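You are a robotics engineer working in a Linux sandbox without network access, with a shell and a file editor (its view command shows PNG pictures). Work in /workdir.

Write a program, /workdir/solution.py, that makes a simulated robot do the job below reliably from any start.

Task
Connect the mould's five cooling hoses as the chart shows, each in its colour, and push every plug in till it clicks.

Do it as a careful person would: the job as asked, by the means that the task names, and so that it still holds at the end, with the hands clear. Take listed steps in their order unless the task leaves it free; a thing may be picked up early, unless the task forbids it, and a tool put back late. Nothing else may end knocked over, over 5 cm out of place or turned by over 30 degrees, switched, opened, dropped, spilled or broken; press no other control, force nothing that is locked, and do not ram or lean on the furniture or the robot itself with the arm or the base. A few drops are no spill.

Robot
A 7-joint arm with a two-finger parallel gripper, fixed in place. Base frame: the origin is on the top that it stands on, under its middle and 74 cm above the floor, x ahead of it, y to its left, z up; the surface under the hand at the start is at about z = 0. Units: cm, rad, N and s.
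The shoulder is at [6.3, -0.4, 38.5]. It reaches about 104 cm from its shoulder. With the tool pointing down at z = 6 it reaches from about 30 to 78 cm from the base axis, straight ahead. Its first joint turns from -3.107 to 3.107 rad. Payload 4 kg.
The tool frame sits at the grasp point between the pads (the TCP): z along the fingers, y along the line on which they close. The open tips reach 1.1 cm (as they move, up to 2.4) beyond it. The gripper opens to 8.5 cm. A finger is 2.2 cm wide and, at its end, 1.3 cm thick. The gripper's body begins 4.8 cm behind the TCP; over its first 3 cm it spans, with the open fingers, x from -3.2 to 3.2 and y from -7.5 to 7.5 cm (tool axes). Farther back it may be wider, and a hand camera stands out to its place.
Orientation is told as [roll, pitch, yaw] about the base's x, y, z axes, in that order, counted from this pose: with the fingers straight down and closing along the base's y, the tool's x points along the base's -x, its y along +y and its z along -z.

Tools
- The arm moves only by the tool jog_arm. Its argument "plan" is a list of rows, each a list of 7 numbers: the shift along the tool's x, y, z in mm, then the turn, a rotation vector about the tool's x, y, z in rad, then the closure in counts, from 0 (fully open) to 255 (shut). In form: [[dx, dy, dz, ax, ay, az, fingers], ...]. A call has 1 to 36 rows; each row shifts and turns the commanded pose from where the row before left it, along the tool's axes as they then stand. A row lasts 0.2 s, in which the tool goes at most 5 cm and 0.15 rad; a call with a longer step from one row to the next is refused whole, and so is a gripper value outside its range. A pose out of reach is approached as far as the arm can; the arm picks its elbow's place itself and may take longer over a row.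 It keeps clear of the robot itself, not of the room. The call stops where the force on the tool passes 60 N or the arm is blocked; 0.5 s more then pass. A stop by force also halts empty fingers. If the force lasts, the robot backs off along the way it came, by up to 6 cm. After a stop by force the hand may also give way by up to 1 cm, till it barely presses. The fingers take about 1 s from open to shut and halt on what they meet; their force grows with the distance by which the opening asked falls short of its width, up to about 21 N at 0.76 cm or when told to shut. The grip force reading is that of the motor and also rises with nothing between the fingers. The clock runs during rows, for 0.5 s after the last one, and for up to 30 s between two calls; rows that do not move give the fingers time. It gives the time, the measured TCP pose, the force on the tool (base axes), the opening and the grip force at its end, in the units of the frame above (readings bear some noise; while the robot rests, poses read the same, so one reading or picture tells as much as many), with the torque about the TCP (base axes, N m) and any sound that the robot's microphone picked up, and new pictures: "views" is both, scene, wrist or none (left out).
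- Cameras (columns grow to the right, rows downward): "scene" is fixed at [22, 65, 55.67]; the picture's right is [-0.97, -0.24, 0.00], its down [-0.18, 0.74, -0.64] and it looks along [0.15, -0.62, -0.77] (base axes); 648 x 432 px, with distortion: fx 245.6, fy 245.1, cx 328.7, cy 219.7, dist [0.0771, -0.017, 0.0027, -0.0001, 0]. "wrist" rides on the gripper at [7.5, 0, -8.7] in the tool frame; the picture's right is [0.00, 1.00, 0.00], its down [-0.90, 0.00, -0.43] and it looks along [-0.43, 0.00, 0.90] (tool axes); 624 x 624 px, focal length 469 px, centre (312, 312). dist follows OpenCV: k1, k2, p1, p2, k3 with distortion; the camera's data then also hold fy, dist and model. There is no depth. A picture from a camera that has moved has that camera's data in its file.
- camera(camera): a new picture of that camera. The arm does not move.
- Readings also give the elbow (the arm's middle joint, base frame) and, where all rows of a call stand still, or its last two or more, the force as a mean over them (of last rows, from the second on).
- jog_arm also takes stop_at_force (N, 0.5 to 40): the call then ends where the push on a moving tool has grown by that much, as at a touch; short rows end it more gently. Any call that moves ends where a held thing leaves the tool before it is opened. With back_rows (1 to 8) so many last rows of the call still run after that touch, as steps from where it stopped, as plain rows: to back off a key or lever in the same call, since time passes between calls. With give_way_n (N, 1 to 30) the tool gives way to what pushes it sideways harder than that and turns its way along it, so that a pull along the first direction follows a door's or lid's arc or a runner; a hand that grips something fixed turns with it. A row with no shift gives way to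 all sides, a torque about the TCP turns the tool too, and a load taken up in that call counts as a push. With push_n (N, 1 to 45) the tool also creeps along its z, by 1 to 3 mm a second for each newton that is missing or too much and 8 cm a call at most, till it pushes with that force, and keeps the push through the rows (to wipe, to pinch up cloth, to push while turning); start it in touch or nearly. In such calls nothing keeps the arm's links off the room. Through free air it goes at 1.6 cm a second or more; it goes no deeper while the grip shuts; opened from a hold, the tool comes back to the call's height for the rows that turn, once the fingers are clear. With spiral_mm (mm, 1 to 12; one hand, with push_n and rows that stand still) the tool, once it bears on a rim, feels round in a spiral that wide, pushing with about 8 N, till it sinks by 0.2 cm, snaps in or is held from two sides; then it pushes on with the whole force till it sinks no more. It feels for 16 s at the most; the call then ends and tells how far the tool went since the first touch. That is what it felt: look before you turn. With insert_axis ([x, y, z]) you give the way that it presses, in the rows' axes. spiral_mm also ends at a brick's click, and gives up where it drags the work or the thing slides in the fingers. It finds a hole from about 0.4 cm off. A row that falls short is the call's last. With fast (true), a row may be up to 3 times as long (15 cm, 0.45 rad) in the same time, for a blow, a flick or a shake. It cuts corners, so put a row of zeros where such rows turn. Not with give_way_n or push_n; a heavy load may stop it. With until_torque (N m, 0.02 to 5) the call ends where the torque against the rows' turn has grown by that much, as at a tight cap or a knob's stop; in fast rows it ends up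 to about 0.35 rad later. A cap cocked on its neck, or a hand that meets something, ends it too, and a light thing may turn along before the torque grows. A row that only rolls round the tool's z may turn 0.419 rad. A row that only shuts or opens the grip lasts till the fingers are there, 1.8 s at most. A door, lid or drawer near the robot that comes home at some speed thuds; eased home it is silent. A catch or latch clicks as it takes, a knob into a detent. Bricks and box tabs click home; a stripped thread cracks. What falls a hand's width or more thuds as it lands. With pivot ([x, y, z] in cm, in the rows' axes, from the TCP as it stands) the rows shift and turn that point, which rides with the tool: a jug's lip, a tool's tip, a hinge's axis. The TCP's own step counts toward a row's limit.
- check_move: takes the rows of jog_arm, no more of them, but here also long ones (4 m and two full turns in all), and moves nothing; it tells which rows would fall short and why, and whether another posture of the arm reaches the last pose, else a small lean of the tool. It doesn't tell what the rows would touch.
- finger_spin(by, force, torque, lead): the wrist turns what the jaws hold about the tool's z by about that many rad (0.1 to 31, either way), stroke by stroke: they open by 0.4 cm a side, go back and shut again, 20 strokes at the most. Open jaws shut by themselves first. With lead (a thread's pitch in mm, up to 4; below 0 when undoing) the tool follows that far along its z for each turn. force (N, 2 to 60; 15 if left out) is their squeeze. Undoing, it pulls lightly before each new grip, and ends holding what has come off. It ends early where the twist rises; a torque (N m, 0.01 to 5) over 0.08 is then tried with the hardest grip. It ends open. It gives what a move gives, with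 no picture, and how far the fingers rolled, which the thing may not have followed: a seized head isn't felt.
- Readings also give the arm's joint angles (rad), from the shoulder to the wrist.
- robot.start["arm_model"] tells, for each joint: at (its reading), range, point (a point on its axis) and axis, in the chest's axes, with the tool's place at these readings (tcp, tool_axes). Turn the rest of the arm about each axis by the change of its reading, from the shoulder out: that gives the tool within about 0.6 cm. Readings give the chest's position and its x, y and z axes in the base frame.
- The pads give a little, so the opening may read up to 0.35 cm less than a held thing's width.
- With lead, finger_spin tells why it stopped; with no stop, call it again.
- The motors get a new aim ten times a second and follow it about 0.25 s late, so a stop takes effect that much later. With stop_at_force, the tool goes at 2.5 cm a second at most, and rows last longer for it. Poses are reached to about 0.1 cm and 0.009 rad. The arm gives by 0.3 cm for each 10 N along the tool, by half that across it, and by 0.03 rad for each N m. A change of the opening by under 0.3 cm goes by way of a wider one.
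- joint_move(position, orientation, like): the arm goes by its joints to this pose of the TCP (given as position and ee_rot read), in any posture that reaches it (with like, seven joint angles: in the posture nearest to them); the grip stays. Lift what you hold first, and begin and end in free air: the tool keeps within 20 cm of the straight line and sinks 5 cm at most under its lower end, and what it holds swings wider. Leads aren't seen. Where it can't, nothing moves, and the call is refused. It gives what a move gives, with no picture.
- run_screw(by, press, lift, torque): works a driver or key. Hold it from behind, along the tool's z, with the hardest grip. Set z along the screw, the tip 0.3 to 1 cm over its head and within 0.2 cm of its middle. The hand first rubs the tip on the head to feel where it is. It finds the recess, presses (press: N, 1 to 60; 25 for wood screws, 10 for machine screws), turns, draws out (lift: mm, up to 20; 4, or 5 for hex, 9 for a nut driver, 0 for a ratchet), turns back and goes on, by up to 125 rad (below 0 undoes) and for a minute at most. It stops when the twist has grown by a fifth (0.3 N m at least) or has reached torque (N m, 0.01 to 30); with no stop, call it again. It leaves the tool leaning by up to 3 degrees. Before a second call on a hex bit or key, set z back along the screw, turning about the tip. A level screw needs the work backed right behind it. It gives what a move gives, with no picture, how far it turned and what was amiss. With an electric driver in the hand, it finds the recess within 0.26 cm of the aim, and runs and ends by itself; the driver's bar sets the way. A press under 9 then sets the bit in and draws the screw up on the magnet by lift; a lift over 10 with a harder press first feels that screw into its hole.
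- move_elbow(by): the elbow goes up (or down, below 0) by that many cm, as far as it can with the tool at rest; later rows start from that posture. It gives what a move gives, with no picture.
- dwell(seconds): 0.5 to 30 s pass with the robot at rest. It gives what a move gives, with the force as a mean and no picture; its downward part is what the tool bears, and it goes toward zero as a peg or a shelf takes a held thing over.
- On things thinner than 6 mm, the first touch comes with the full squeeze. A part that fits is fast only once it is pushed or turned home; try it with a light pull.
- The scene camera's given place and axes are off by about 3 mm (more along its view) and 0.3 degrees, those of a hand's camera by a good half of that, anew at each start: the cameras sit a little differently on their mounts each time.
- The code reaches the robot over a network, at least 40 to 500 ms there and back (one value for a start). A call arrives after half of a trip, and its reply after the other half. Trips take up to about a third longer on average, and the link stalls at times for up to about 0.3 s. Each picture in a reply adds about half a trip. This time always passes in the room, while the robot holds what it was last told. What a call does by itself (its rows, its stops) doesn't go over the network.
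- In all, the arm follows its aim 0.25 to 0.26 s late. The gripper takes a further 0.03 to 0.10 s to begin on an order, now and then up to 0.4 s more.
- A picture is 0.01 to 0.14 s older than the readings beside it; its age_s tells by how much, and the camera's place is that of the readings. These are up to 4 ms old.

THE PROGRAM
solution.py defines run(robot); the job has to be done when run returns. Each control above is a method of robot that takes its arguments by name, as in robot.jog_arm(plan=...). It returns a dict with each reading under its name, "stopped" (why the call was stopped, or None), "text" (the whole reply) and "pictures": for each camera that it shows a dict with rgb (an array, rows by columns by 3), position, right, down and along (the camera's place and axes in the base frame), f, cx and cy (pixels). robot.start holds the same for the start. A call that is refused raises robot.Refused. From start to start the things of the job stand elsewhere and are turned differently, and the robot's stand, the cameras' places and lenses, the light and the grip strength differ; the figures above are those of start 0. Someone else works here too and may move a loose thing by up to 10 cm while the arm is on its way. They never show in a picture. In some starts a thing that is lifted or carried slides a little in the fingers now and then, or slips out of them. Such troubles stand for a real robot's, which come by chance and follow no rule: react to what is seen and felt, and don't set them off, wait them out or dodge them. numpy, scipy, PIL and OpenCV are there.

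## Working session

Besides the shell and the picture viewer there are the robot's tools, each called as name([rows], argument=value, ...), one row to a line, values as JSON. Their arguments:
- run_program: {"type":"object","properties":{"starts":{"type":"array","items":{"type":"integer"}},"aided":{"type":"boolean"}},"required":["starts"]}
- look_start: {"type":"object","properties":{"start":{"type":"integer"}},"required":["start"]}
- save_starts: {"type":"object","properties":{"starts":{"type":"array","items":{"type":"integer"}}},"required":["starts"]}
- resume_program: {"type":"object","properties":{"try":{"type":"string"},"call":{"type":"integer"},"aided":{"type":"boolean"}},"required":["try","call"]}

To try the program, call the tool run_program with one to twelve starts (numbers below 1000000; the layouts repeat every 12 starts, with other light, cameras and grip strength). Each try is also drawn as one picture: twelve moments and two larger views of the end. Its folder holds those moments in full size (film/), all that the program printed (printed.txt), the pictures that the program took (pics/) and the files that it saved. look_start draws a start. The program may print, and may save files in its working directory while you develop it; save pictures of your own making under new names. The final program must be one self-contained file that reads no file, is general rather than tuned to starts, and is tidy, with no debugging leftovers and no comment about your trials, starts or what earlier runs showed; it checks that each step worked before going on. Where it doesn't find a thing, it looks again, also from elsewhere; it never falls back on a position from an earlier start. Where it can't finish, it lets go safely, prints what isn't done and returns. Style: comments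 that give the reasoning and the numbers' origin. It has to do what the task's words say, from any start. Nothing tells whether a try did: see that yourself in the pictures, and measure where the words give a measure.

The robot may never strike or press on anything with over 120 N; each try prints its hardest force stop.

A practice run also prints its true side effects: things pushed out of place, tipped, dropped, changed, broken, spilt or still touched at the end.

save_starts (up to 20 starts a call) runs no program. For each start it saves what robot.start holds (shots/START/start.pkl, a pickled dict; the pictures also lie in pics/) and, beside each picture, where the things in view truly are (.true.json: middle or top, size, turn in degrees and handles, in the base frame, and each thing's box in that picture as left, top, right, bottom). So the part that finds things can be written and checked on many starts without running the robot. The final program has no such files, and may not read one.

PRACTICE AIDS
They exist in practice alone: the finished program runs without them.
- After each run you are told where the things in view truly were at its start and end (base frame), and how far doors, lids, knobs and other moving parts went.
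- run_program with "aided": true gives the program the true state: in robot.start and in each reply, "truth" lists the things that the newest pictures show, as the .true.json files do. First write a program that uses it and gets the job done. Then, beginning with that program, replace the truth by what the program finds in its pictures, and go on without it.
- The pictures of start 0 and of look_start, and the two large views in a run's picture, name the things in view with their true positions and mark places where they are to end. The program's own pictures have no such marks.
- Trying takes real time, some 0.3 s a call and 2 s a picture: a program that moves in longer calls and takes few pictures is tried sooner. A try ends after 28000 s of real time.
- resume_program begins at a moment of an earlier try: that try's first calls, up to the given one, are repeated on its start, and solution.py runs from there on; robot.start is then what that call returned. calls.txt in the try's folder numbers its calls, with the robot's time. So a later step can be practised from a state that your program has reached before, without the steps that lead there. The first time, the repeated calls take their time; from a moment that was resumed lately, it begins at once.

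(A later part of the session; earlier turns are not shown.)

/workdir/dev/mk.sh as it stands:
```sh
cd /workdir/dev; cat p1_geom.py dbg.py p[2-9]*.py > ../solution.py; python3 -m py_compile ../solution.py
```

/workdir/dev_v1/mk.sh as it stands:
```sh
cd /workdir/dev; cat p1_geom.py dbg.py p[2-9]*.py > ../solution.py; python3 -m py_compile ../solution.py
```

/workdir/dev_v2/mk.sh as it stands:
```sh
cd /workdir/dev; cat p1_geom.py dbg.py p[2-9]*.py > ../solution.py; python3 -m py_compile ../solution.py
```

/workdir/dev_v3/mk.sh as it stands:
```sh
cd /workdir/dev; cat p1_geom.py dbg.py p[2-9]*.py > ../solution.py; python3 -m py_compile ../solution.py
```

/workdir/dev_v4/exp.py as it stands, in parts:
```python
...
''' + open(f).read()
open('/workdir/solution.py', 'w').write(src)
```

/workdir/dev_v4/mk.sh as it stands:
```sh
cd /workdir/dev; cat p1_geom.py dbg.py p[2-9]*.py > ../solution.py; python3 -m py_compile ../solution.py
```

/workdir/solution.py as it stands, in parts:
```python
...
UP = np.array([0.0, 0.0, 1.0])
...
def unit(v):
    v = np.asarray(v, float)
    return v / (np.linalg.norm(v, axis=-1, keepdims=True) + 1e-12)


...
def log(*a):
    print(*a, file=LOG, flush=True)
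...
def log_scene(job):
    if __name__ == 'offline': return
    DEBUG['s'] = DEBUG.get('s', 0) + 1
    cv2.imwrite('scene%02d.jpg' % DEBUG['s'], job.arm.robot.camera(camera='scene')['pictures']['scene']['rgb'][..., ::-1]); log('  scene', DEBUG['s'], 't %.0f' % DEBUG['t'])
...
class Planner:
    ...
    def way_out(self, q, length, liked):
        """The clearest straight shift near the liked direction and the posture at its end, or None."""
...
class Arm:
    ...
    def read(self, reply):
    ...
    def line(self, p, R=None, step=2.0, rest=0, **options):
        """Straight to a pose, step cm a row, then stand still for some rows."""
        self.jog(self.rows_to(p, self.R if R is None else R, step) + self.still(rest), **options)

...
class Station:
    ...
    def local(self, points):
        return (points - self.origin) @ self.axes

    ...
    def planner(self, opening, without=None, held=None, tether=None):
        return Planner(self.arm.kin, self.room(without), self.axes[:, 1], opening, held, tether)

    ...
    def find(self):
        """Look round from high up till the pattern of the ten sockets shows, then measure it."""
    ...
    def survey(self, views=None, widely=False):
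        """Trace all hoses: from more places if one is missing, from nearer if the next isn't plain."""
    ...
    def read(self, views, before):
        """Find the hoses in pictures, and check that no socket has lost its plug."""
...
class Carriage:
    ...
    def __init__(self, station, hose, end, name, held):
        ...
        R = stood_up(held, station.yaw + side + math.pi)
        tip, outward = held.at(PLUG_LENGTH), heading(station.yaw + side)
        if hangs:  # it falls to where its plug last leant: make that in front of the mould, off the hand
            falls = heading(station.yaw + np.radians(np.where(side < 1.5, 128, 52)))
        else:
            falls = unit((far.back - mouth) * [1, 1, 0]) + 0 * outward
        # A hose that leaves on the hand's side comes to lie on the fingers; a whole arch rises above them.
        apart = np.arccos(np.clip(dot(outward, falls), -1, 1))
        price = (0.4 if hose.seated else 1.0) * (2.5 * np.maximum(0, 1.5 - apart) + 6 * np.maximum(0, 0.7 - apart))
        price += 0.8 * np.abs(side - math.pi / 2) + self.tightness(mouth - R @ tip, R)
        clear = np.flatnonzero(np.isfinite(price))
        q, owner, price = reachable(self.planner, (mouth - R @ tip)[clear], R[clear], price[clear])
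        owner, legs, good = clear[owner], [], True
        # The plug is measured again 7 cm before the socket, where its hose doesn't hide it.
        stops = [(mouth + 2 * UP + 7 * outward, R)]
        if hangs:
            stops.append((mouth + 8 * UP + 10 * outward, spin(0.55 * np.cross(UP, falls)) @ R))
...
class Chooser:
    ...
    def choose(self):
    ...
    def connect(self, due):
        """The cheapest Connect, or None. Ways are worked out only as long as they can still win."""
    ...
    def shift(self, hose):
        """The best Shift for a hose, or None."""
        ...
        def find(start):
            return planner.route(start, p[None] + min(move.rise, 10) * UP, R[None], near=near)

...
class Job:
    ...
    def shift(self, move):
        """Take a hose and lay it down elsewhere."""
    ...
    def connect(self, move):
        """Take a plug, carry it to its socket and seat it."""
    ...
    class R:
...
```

resume_program(try="031_start47", call=387)

```text
start 47: the program ran to its end; ended at 820 s after 14 calls; force stops 0; side effects: none; picture: runs/032_start47/film.png
truly, at the start (base frame, cm): blue hose middle [56.6, -10.0, 0.5]; hose plug middle [33.0, -10.0, 0.8], turned -4.0 degrees; hose plug middle [80.1, -10.4, 0.8], turned 10.0 degrees; red hose middle [52.4, 3.2, 0.5]; hose plug middle [24.9, 3.4, 0.8], turned -25.0 degrees; hose plug middle [79.8, 3.8, 0.8], turned -3.0 degrees; blue hose middle [46.1, 7.3, 5.9]; hose plug middle [41.9, 25.7, 2.4], turned -147.0 degrees; hose plug middle [60.5, -7.6, 0.9], turned 57.0 degrees; black hose middle [53.4, 6.4, 0.5]; hose plug middle [37.9, 7.1, 0.8], turned 179.0 degrees; hose plug middle [68.9, 5.5, 0.8], turned 176.0 degrees; red hose middle [45.3,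 -1.2, 0.5]; hose plug middle [18.6, -6.8, 0.8], turned 2.0 degrees; hose plug middle [72.6, 0.2, 0.8], turned 4.0 degrees; hose chart middle [37.5, 36.7, 13.3], turned 5.0 degrees
truly, at the end (base frame, cm): blue hose middle [57.1, 5.7, 13.4]; hose plug middle [48.0, -10.3, 1.6], turned 166.0 degrees; hose plug middle [67.2, 16.8, 9.1], turned -74.0 degrees; red hose middle [68.3, 10.9, 10.4]; hose plug middle [50.5, 16.7, 11.6], turned 72.0 degrees; hose plug middle [88.7, -1.7, 0.8], turned -118.0 degrees; blue hose middle [70.5, -0.2, 11.0]; hose plug middle [59.1, -6.7, 0.9], turned -95.0 degrees; hose plug middle [67.2, 11.1, 9.1], turned 14.0 degrees; black hose middle [53.5, 6.7, 0.5]; hose plug middle [38.0, 7.1, 0.8], turned -177.0 degrees; hose plug middle [69.0, 6.0, 0.8], turned 169.0 degrees; red hose middle [59.5, 13.5, 13.6]; hose plug middle [39.5, 16.8, 11.6], turned 148.0 degrees; hose plug middle [83.0, 8.9, 1.6], turned -165.0 degrees
0 [1.64 2.83 7.3 ] [-25.49  22.3   22.86] [0.8, 0.0, -0.6] None 
1 [2.83 1.63 7.3 ] [-22.61  23.92  30.2 ] [0.3, -0.5, -0.1] None 
2 [ 3.27 -0.    7.3 ] [-19.41  23.95  37.43] [-1.2, -0.5, 0.3] None 
3 [ 6.12 -0.01  5.15] [-13.26  23.94  42.69] [0.0, 0.3, 0.3] None
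```

```bash
cd /workdir/runs/032_start47; python3 - <<'EOF'
import cv2, numpy as np, glob
ims=[cv2.resize(cv2.imread(f)[20:340,200:648],None,fx=1.4,fy=1.4,interpolation=cv2.INTER_CUBIC) for f in sorted(glob.glob('scene*.jpg'))[:3]]
cv2.imwrite('/workdir/v/a.jpg', np.hstack(ims))
EOF
```

```text
(no output)
```

View /workdir/v/a.jpg

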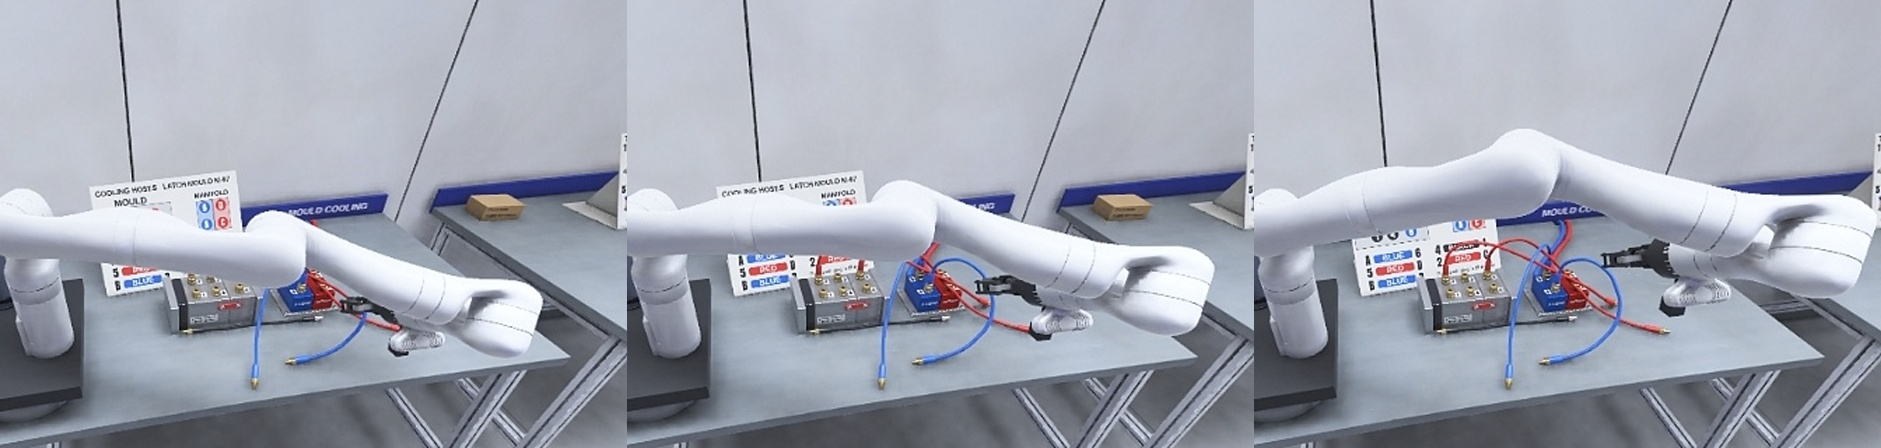

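```bash
cd /workdir/dev; export OMP_NUM_THREADS=1; cat > x1.py <<'EOF'
def run(robot):
    job = Job(robot); arm, st = job.arm, job.station
    arm.line(arm.p + 8 * UP, step=4); st.survey(st.find())
    move = job.chooser.choose()
    if not isinstance(move, Connect): job.shift(move); st.survey(); move = job.chooser.choose()
    def leave(length, liked):
        outward = -unit(arm.R[:, 2] * [1, 1, 0]); side = np.cross(UP, outward)
        liked = liked - 2 * side * (liked @ side)   # the wrong way
        arm.line(arm.p + st.planner(arm.opening).way_out(arm.q, length, liked)[0]); log_scene(job)
        for k in range(4):
            way = st.planner(arm.opening).way_out(arm.q, 8, UP + 0.4 * outward)
            arm.line(arm.p + way[0], step=1.0, stop_at_force=4)
            log('rise', k, way[0] @ st.axes, st.local(arm.p), arm.stopped, arm.heard); log_scene(job)
            if arm.stopped: break
    job.withdraw = leave
    job.connect(move)
    st.survey()
EOF
sh mk.sh; python3 - <<'EOF'
s = open('/workdir/solution.py').read()
a = "price = (0.4 if hose.seated else 1.0) * (2.5 * np.maximum(0, 1.5 - apart) + 6 * np.maximum(0, 0.7 - apart))"
assert a in s
open('/workdir/solution.py', 'w').write(s.replace(a, "price = 8 * np.abs(apart - 0.25)") + open('/workdir/dev/x1.py').read())
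EOF
```

```text
(no output)
```

run_program(starts=[0,1,2,4,8,10], aided=true)

```text
start 0: the program ran to its end; ended at 179 s after 92 calls; force stops 0; side effects: none; picture: runs/033_start0/film.png
truly, at the start (base frame, cm): blue hose middle [38.4, 35.4, 0.8]; hose plug middle [61.6, 36.7, 0.8], turned 137.0 degrees; hose plug middle [16.4, 28.3, 1.5], turned -86.0 degrees; red hose middle [34.2, 33.9, 0.5]; hose plug middle [61.7, 32.8, 0.8], turned 160.0 degrees; hose plug middle [6.9, 36.7, 0.8], turned 174.0 degrees; blue hose middle [31.4, 28.6, 0.5]; hose plug middle [54.9, 28.8, 0.8], turned 7.0 degrees; hose plug middle [7.9, 28.9, 0.8], turned -7.0 degrees; black hose middle [36.4, 19.0, 0.5]; hose plug middle [51.9, 18.6, 0.8], turned 5.0 degrees; hose plug middle [20.9, 20.1, 0.8], turned -5.0 degrees; red hose middle [40.8, 21.1, 0.5]; hose plug middle [68.2, 17.8, 0.8], turned 143.0 degrees; hose plug middle [13.5, 24.3, 0.8], turned 180.0 degrees
truly, at the end (base frame, cm): blue hose middle [33.7, 24.5, 10.4]; hose plug middle [39.8, 42.5, -2.1], turned 81.0 degrees; hose plug middle [27.8, 8.3, 9.2], turned 59.0 degrees; red hose middle [34.1, 33.0, 0.5]; hose plug middle [61.5, 32.0, 0.8], turned 26.0 degrees; hose plug middle [6.9, 36.7, 0.8], turned 0.0 degrees; blue hose middle [31.4, 28.6, 0.5]; hose plug middle [54.9, 28.8, 0.8], turned 14.0 degrees; hose plug middle [7.9, 28.9, 0.8], turned -99.0 degrees; black hose middle [36.4, 19.0, 0.5]; hose plug middle [51.9, 18.6, 0.8], turned 5.0 degrees; hose plug middle [20.9, 20.1, 0.8], turned -5.0 degrees; red hose middle [40.8, 21.1, 0.5]; hose plug middle [68.2, 17.8, 0.8], turned 143.0 degrees; hose plug middle [13.5, 24.3, 0.8], turned 180.0 degrees

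start 1: the program ran to its end; ended at 195 s after 89 calls; force stops 0; side effects: none; picture: runs/033_start1/film.png
truly, at the start (base frame, cm): blue hose middle [23.8, 63.5, 0.5]; hose plug middle [42.3, 77.8, 0.8], turned -151.0 degrees; hose plug middle [5.2, 49.3, 0.8], turned -151.0 degrees; red hose middle [15.7, 47.2, 1.0]; hose plug middle [25.4, 72.5, 1.0], turned -101.0 degrees; hose plug middle [0.8, 24.4, 0.8], turned 46.0 degrees; blue hose middle [19.8, 58.1, 0.8]; hose plug middle [32.3, 78.0, 0.8], turned 38.0 degrees; hose plug middle [6.1, 39.2, 0.8], turned 47.0 degrees; black hose middle [26.1, 48.1, 0.5]; hose plug middle [36.1, 60.0, 0.8], turned 113.0 degrees; hose plug middle [15.9, 36.4, 0.8], turned 47.0 degrees; red hose middle [21.1, 48.5, 0.7]; hose plug middle [41.6, 66.7, 0.8], turned 47.0 degrees; hose plug middle [-0.9, 32.0, 0.8], turned 39.0 degrees
truly, at the end (base frame, cm): blue hose middle [24.1, 63.2, 0.5]; hose plug middle [42.3, 77.9, 0.8], turned 66.0 degrees; hose plug middle [5.2, 49.3, 0.8], turned 40.0 degrees; red hose middle [16.8, 46.0, 1.5]; hose plug middle [25.3, 71.5, 0.8], turned -101.0 degrees; hose plug middle [1.0, 24.5, 0.8], turned 54.0 degrees; blue hose middle [26.4, 43.3, 9.6]; hose plug middle [40.5, 45.0, 11.6], turned -16.0 degrees; hose plug middle [7.5, 46.8, 0.8], turned 79.0 degrees; black hose middle [26.1, 48.1, 0.5]; hose plug middle [36.1, 60.0, 0.8], turned 79.0 degrees; hose plug middle [15.9, 36.4, 0.8], turned 48.0 degrees; red hose middle [22.3, 47.4, 1.2]; hose plug middle [41.5, 66.7, 0.8], turned 39.0 degrees; hose plug middle [0.0, 32.3, 0.9], turned -155.0 degrees

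start 2: the program ran to its end; ended at 166 s after 84 calls; force stops 0; side effects: hs blue hose0 b is still touched; hs blue hose0 is still touched; picture: runs/033_start2/film.png
truly, at the start (base frame, cm): blue hose middle [52.5, 45.8, 0.5]; hose plug middle [76.0, 46.8, 0.8], turned 178.0 degrees; hose plug middle [29.0, 45.2, 0.8], turned -167.0 degrees; red hose middle [56.5, 37.5, 0.5]; hose plug middle [83.6, 32.7, 0.8], turned 67.0 degrees; hose plug middle [29.3, 40.2, 0.8], turned 21.0 degrees; blue hose middle [45.4, 34.9, 0.7]; hose plug middle [68.5, 38.9, 0.8], turned -175.0 degrees; hose plug middle [22.3, 31.1, 0.8], turned -14.0 degrees; black hose middle [47.2, 29.4, 0.5]; hose plug middle [62.7, 29.3, 0.8], turned 0.0 degrees; hose plug middle [31.7, 29.4, 0.8], turned 1.0 degrees; red hose middle [55.9, 32.5, 0.7]; hose plug middle [83.3, 30.8, 0.8], turned 80.0 degrees; hose plug middle [28.7, 36.1, 0.8], turned 169.0 degrees
truly, at the end (base frame, cm): blue hose middle [53.5, 17.6, 25.5]; hose plug middle [47.8, 16.4, 2.9], turned -125.0 degrees; hose plug middle [62.8, 24.2, 43.7], turned 116.0 degrees; red hose middle [56.5, 37.4, 0.5]; hose plug middle [83.6, 32.7, 0.8], turned 138.0 degrees; hose plug middle [29.2, 40.2, 0.8], turned -152.0 degrees; blue hose middle [45.4, 34.9, 0.7]; hose plug middle [68.5, 38.9, 0.8], turned -174.0 degrees; hose plug middle [22.3, 31.1, 0.8], turned -43.0 degrees; black hose middle [47.2, 29.4, 0.5]; hose plug middle [62.7, 29.2, 0.8], turned 4.0 degrees; hose plug middle [31.7, 29.4, 0.8], turned 3.0 degrees; red hose middle [55.9, 32.6, 0.7]; hose plug middle [83.4, 30.8, 0.8], turned -3.0 degrees; hose plug middle [28.5, 34.5, 0.8], turned 177.0 degrees; hose chart middle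 [89.0, 4.8, 13.3], turned -162.0 degrees
Socket 3 is empty again.

start 4: the program ran to its end; ended at 149 s after 77 calls; force stops 0; side effects: none; picture: runs/033_start4/film.png
truly, at the start (base frame, cm): blue hose middle [19.0, 61.3, 0.5]; hose plug middle [35.5, 78.1, 0.8], turned -139.0 degrees; hose plug middle [2.3, 44.8, 0.8], turned -124.0 degrees; red hose middle [16.8, 53.9, 0.5]; hose plug middle [36.1, 73.5, 0.8], turned -146.0 degrees; hose plug middle [-2.8, 34.6, 0.8], turned -133.0 degrees; blue hose middle [29.4, 55.4, 0.8]; hose plug middle [48.2, 69.3, 0.8], turned 42.0 degrees; hose plug middle [9.8, 42.5, 0.8], turned 39.0 degrees; black hose middle [30.0, 52.9, 0.5]; hose plug middle [38.7, 65.7, 0.8], turned 61.0 degrees; hose plug middle [20.1, 40.9, 0.8], turned 46.0 degrees; red hose middle [26.9, 54.0, 0.5]; hose plug middle [45.1, 74.6, 0.8], turned 55.0 degrees; hose plug middle [8.5, 33.7, 0.8], turned 34.0 degrees; hose chart middle [62.1, 40.9, 13.3], turned -149.0 degrees
truly, at the end (base frame, cm): blue hose middle [19.0, 61.3, 0.5]; hose plug middle [35.5, 78.1, 0.8], turned 46.0 degrees; red hose middle [30.9, 46.0, 10.5]; hose plug middle [34.4, 69.7, 0.8], turned -3.0 degrees; hose plug middle [24.1, 28.6, 9.1], turned 92.0 degrees; blue hose middle [29.4, 55.4, 0.8]; hose plug middle [48.2, 69.3, 0.8], turned 42.0 degrees; hose plug middle [9.8, 42.5, 0.8], turned 39.0 degrees; black hose middle [30.0, 52.9, 0.5]; hose plug middle [38.7, 65.7, 0.8], turned 61.0 degrees; hose plug middle [20.1, 40.9, 0.8], turned 46.0 degrees; red hose middle [27.0, 54.0, 0.5]; hose plug middle [45.1, 74.6, 0.8], turned 37.0 degrees; hose plug middle [8.5, 33.7, 0.8], turned 27.0 degrees

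start 8: the program ran to its end; ended at 200 s after 100 calls; force stops 0; side effects: none; picture: runs/033_start8/film.png
truly, at the start (base frame, cm): blue hose middle [53.8, -23.5, 0.5]; hose plug middle [69.5, -40.8, 0.8], turned 123.0 degrees; hose plug middle [39.9, -4.7, 0.8], turned 125.0 degrees; red hose middle [42.0, -13.3, 0.7]; hose plug middle [64.9, -27.7, 0.8], turned 157.0 degrees; hose plug middle [23.5, 6.6, 0.8], turned -157.0 degrees; blue hose middle [36.6, -13.9, 0.5]; hose plug middle [54.4, -29.4, 0.8], turned 134.0 degrees; hose plug middle [19.1, 1.8, 0.8], turned 151.0 degrees; black hose middle [36.9, -22.7, 0.9]; hose plug middle [46.1, -35.2, 0.8], turned -59.0 degrees; hose plug middle [26.9, -10.9, 0.9], turned 133.0 degrees; red hose middle [36.7, -21.1, 0.5]; hose plug middle [57.4, -38.8, 0.8], turned 119.0 degrees; hose plug middle [14.6, -4.9, 0.8], turned 173.0 degrees
truly, at the end (base frame, cm): blue hose middle [53.7, -23.6, 0.5]; hose plug middle [69.5, -40.8, 0.8], turned 11.0 degrees; hose plug middle [39.9, -4.7, 0.8], turned 126.0 degrees; red hose middle [36.6, -25.0, 10.2]; hose plug middle [60.9, -25.9, 0.8], turned -87.0 degrees; hose plug middle [18.0, -20.5, 9.1], turned 15.0 degrees; blue hose middle [36.6, -13.9, 0.5]; hose plug middle [54.4, -29.4, 0.8], turned 134.0 degrees; hose plug middle [19.1, 1.8, 0.8], turned 151.0 degrees; black hose middle [36.9, -22.7, 0.9]; hose plug middle [46.1, -35.2, 0.8], turned -59.0 degrees; hose plug middle [26.9, -10.9, 0.9], turned 133.0 degrees; red hose middle [36.7, -21.1, 0.5]; hose plug middle [57.4, -38.8, 0.8], turned 119.0 degrees; hose plug middle [14.6, -4.9, 0.8], turned 173.0 degrees

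start 10: the program ran to its end; ended at 173 s after 83 calls; force stops 0; side effects: none; picture: runs/033_start10/film.png
truly, at the start (base frame, cm): blue hose middle [61.9, 25.0, 0.5]; hose plug middle [85.4, 25.2, 0.8], turned 176.0 degrees; hose plug middle [38.4, 25.2, 0.8], turned -169.0 degrees; red hose middle [43.7, 22.2, 0.5]; hose plug middle [71.2, 21.9, 0.8], turned 166.0 degrees; hose plug middle [16.2, 23.1, 0.8], turned -179.0 degrees; blue hose middle [47.0, 18.0, 0.5]; hose plug middle [70.5, 18.2, 0.8], turned 176.0 degrees; hose plug middle [23.5, 18.2, 0.8], turned -170.0 degrees; black hose middle [59.5, 13.1, 0.5]; hose plug middle [74.9, 14.7, 0.8], turned 9.0 degrees; hose plug middle [44.0, 12.4, 0.8], turned -2.0 degrees; red hose middle [49.5, 11.2, 0.5]; hose plug middle [76.9, 12.8, 0.8], turned 166.0 degrees; hose plug middle [22.0, 11.1, 0.8], turned 176.0 degrees; hose chart middle [83.8, -24.6, 13.3], turned 163.0 degrees
truly, at the end (base frame, cm): blue hose middle [61.9, 25.0, 0.5]; hose plug middle [85.4, 25.2, 0.8], turned 176.0 degrees; hose plug middle [38.4, 25.2, 0.8], turned -169.0 degrees; red hose middle [43.7, 22.2, 0.5]; hose plug middle [71.2, 21.9, 0.8], turned 166.0 degrees; hose plug middle [16.2, 23.1, 0.8], turned -179.0 degrees; blue hose middle [46.3, 2.7, 14.2]; hose plug middle [60.5, -1.8, 11.6], turned -46.0 degrees; hose plug middle [30.9, 11.9, 1.5], turned 26.0 degrees; black hose middle [59.5, 13.1, 0.5]; hose plug middle [74.9, 14.7, 0.8], turned 9.0 degrees; hose plug middle [44.0, 12.4, 0.8], turned -2.0 degrees; red hose middle [49.5, 11.2, 0.5]; hose plug middle [76.9, 12.8, 0.8], turned 26.0 degrees; hose plug middle [22.0, 11.1, 0.8], turned 6.0 degrees
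```

```bash
cd /workdir/runs; for n in 0 1 2 4 8 10; do echo "-- $n"; grep "^  side\|^rise\|^HEARD\|^STOP" 033_start$n/log.txt | cut -c1-110; done; python3 - <<'EOF'
import cv2, numpy as np, glob
rows=[]
for n in (0,1,2,4,8,10):
    fs=sorted(glob.glob(f'033_start{n}/scene*.jpg'))
    rows.append(np.hstack([cv2.resize(cv2.imread(fs[min(k,len(fs)-1)])[20:380,80:570],(480,352),interpolation=cv2.INTER_CUBIC) for k in (0,1,3,5)]))
cv2.imwrite('/workdir/v/a.jpg', np.vstack(rows))
EOF
```

```text
-- 0
  side 60 fall 43
rise 0 [1.63 2.83 7.3 ] [-8.78 11.   24.05] None 
rise 1 [-2.83  1.63  7.3 ] [-10.69  11.94  28.82] stopped in row 7: the force on the tool changed by as much a
HEARD thud at 131.4
-- 1
  side 120 fall 142
rise 0 [1.58 5.91 5.15] [-3.92 18.68 24.49] None 
rise 1 [3.16 0.85 7.3 ] [-0.72 19.53 31.83] None 
rise 2 [3.16 0.85 7.3 ] [ 2.5  20.34 39.1 ] None 
rise 3 [-0.85 -3.16  7.3 ] [ 1.64 17.13 46.41] None 
-- 2
  side 120 fall 137
rise 0 [-1.63  2.83  7.3 ] [-13.08  10.94  26.63] None 
rise 1 [-1.63  2.83  7.3 ] [-14.69  13.71  33.82] None 
rise 2 [-1.63  2.83  7.3 ] [-14.89  14.12  35.14] stopped in row 3: the force on the tool changed by as much a
HEARD pop at 133.7
-- 4
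  side 45 fall 32
rise 0 [-5.91  1.58  5.15] [-21.4    5.78  26.52] None 
rise 1 [-5.91  1.58  5.15] [-27.34   7.29  31.65] None 
rise 2 [-1.58 -5.91  5.15] [-28.93   1.45  36.87] None 
rise 3 [-4.33 -4.33  5.15] [-33.15  -2.87  41.99] None 
-- 8
  side 60 fall 37
rise 0 [2.31 2.31 7.3 ] [-14.6    7.61  29.07] None 
rise 1 [2.31 2.31 7.3 ] [-12.25   9.78  36.29] None 
rise 2 [-2.31 -2.31  7.3 ] [-14.47   7.41  43.56] None 
rise 3 [-7.64  2.06  1.2 ] [-22.05   9.49  44.81] None 
-- 10
  side 135 fall 150
rise 0 [-2.83  1.63  7.3 ] [-14.83   3.73  31.64] None 
rise 1 [-2.83  1.63  7.3 ] [-17.76   5.32  38.87] None 
rise 2 [-2.83  1.63  7.3 ] [-20.58   6.94  46.17] None 
rise 3 [-2.83  1.63  7.3 ] [-23.4    8.57  53.47] None 
```

View /workdir/v/a.jpg

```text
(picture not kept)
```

```bash
cd /workdir; ls; ls dev; wc -l dev/p*.py; cat dev/mk.sh
```

```text
__pycache__
dev
dev_v1
dev_v2
dev_v3
dev_v4
pics
runs
shots
solution.py
start0
v
base0.py
dbg.py
e1.py
e2.py
e3.py
e4.py
e5.py
e6.py
e7.py
e8.py
e9.py
ed.py
exp.py
fake.py
falls.pkl
kin.py
lg.sh
mk.sh
mont.py
o.py
off.py
p1_geom.py
p2_arm.py
p3_view.py
p4_plug.py
p5_hold.py
p6_station.py
p7_plan.py
p8_job.py
sm.sh
st.py
station.pkl
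t1.py
t10.py
t11.py
t12.py
t13.py
t14.py
t15.py
t16.py
t17.py
t18.py
t19.py
t2.py
t20.py
t21.py
t22.py
t3.py
t4.py
t5.py
t6.py
t7.py
t8.py
t9.py
u.py
x1.py
  112 dev/p1_geom.py
  378 dev/p2_arm.py
  215 dev/p3_view.py
  381 dev/p4_plug.py
   73 dev/p5_hold.py
  164 dev/p6_station.py
  284 dev/p7_plan.py
  234 dev/p8_job.py
 1841 total
cd /workdir/dev; cat p1_geom.py dbg.py p[2-9]*.py > ../solution.py; python3 -m py_compile ../solution.py
```

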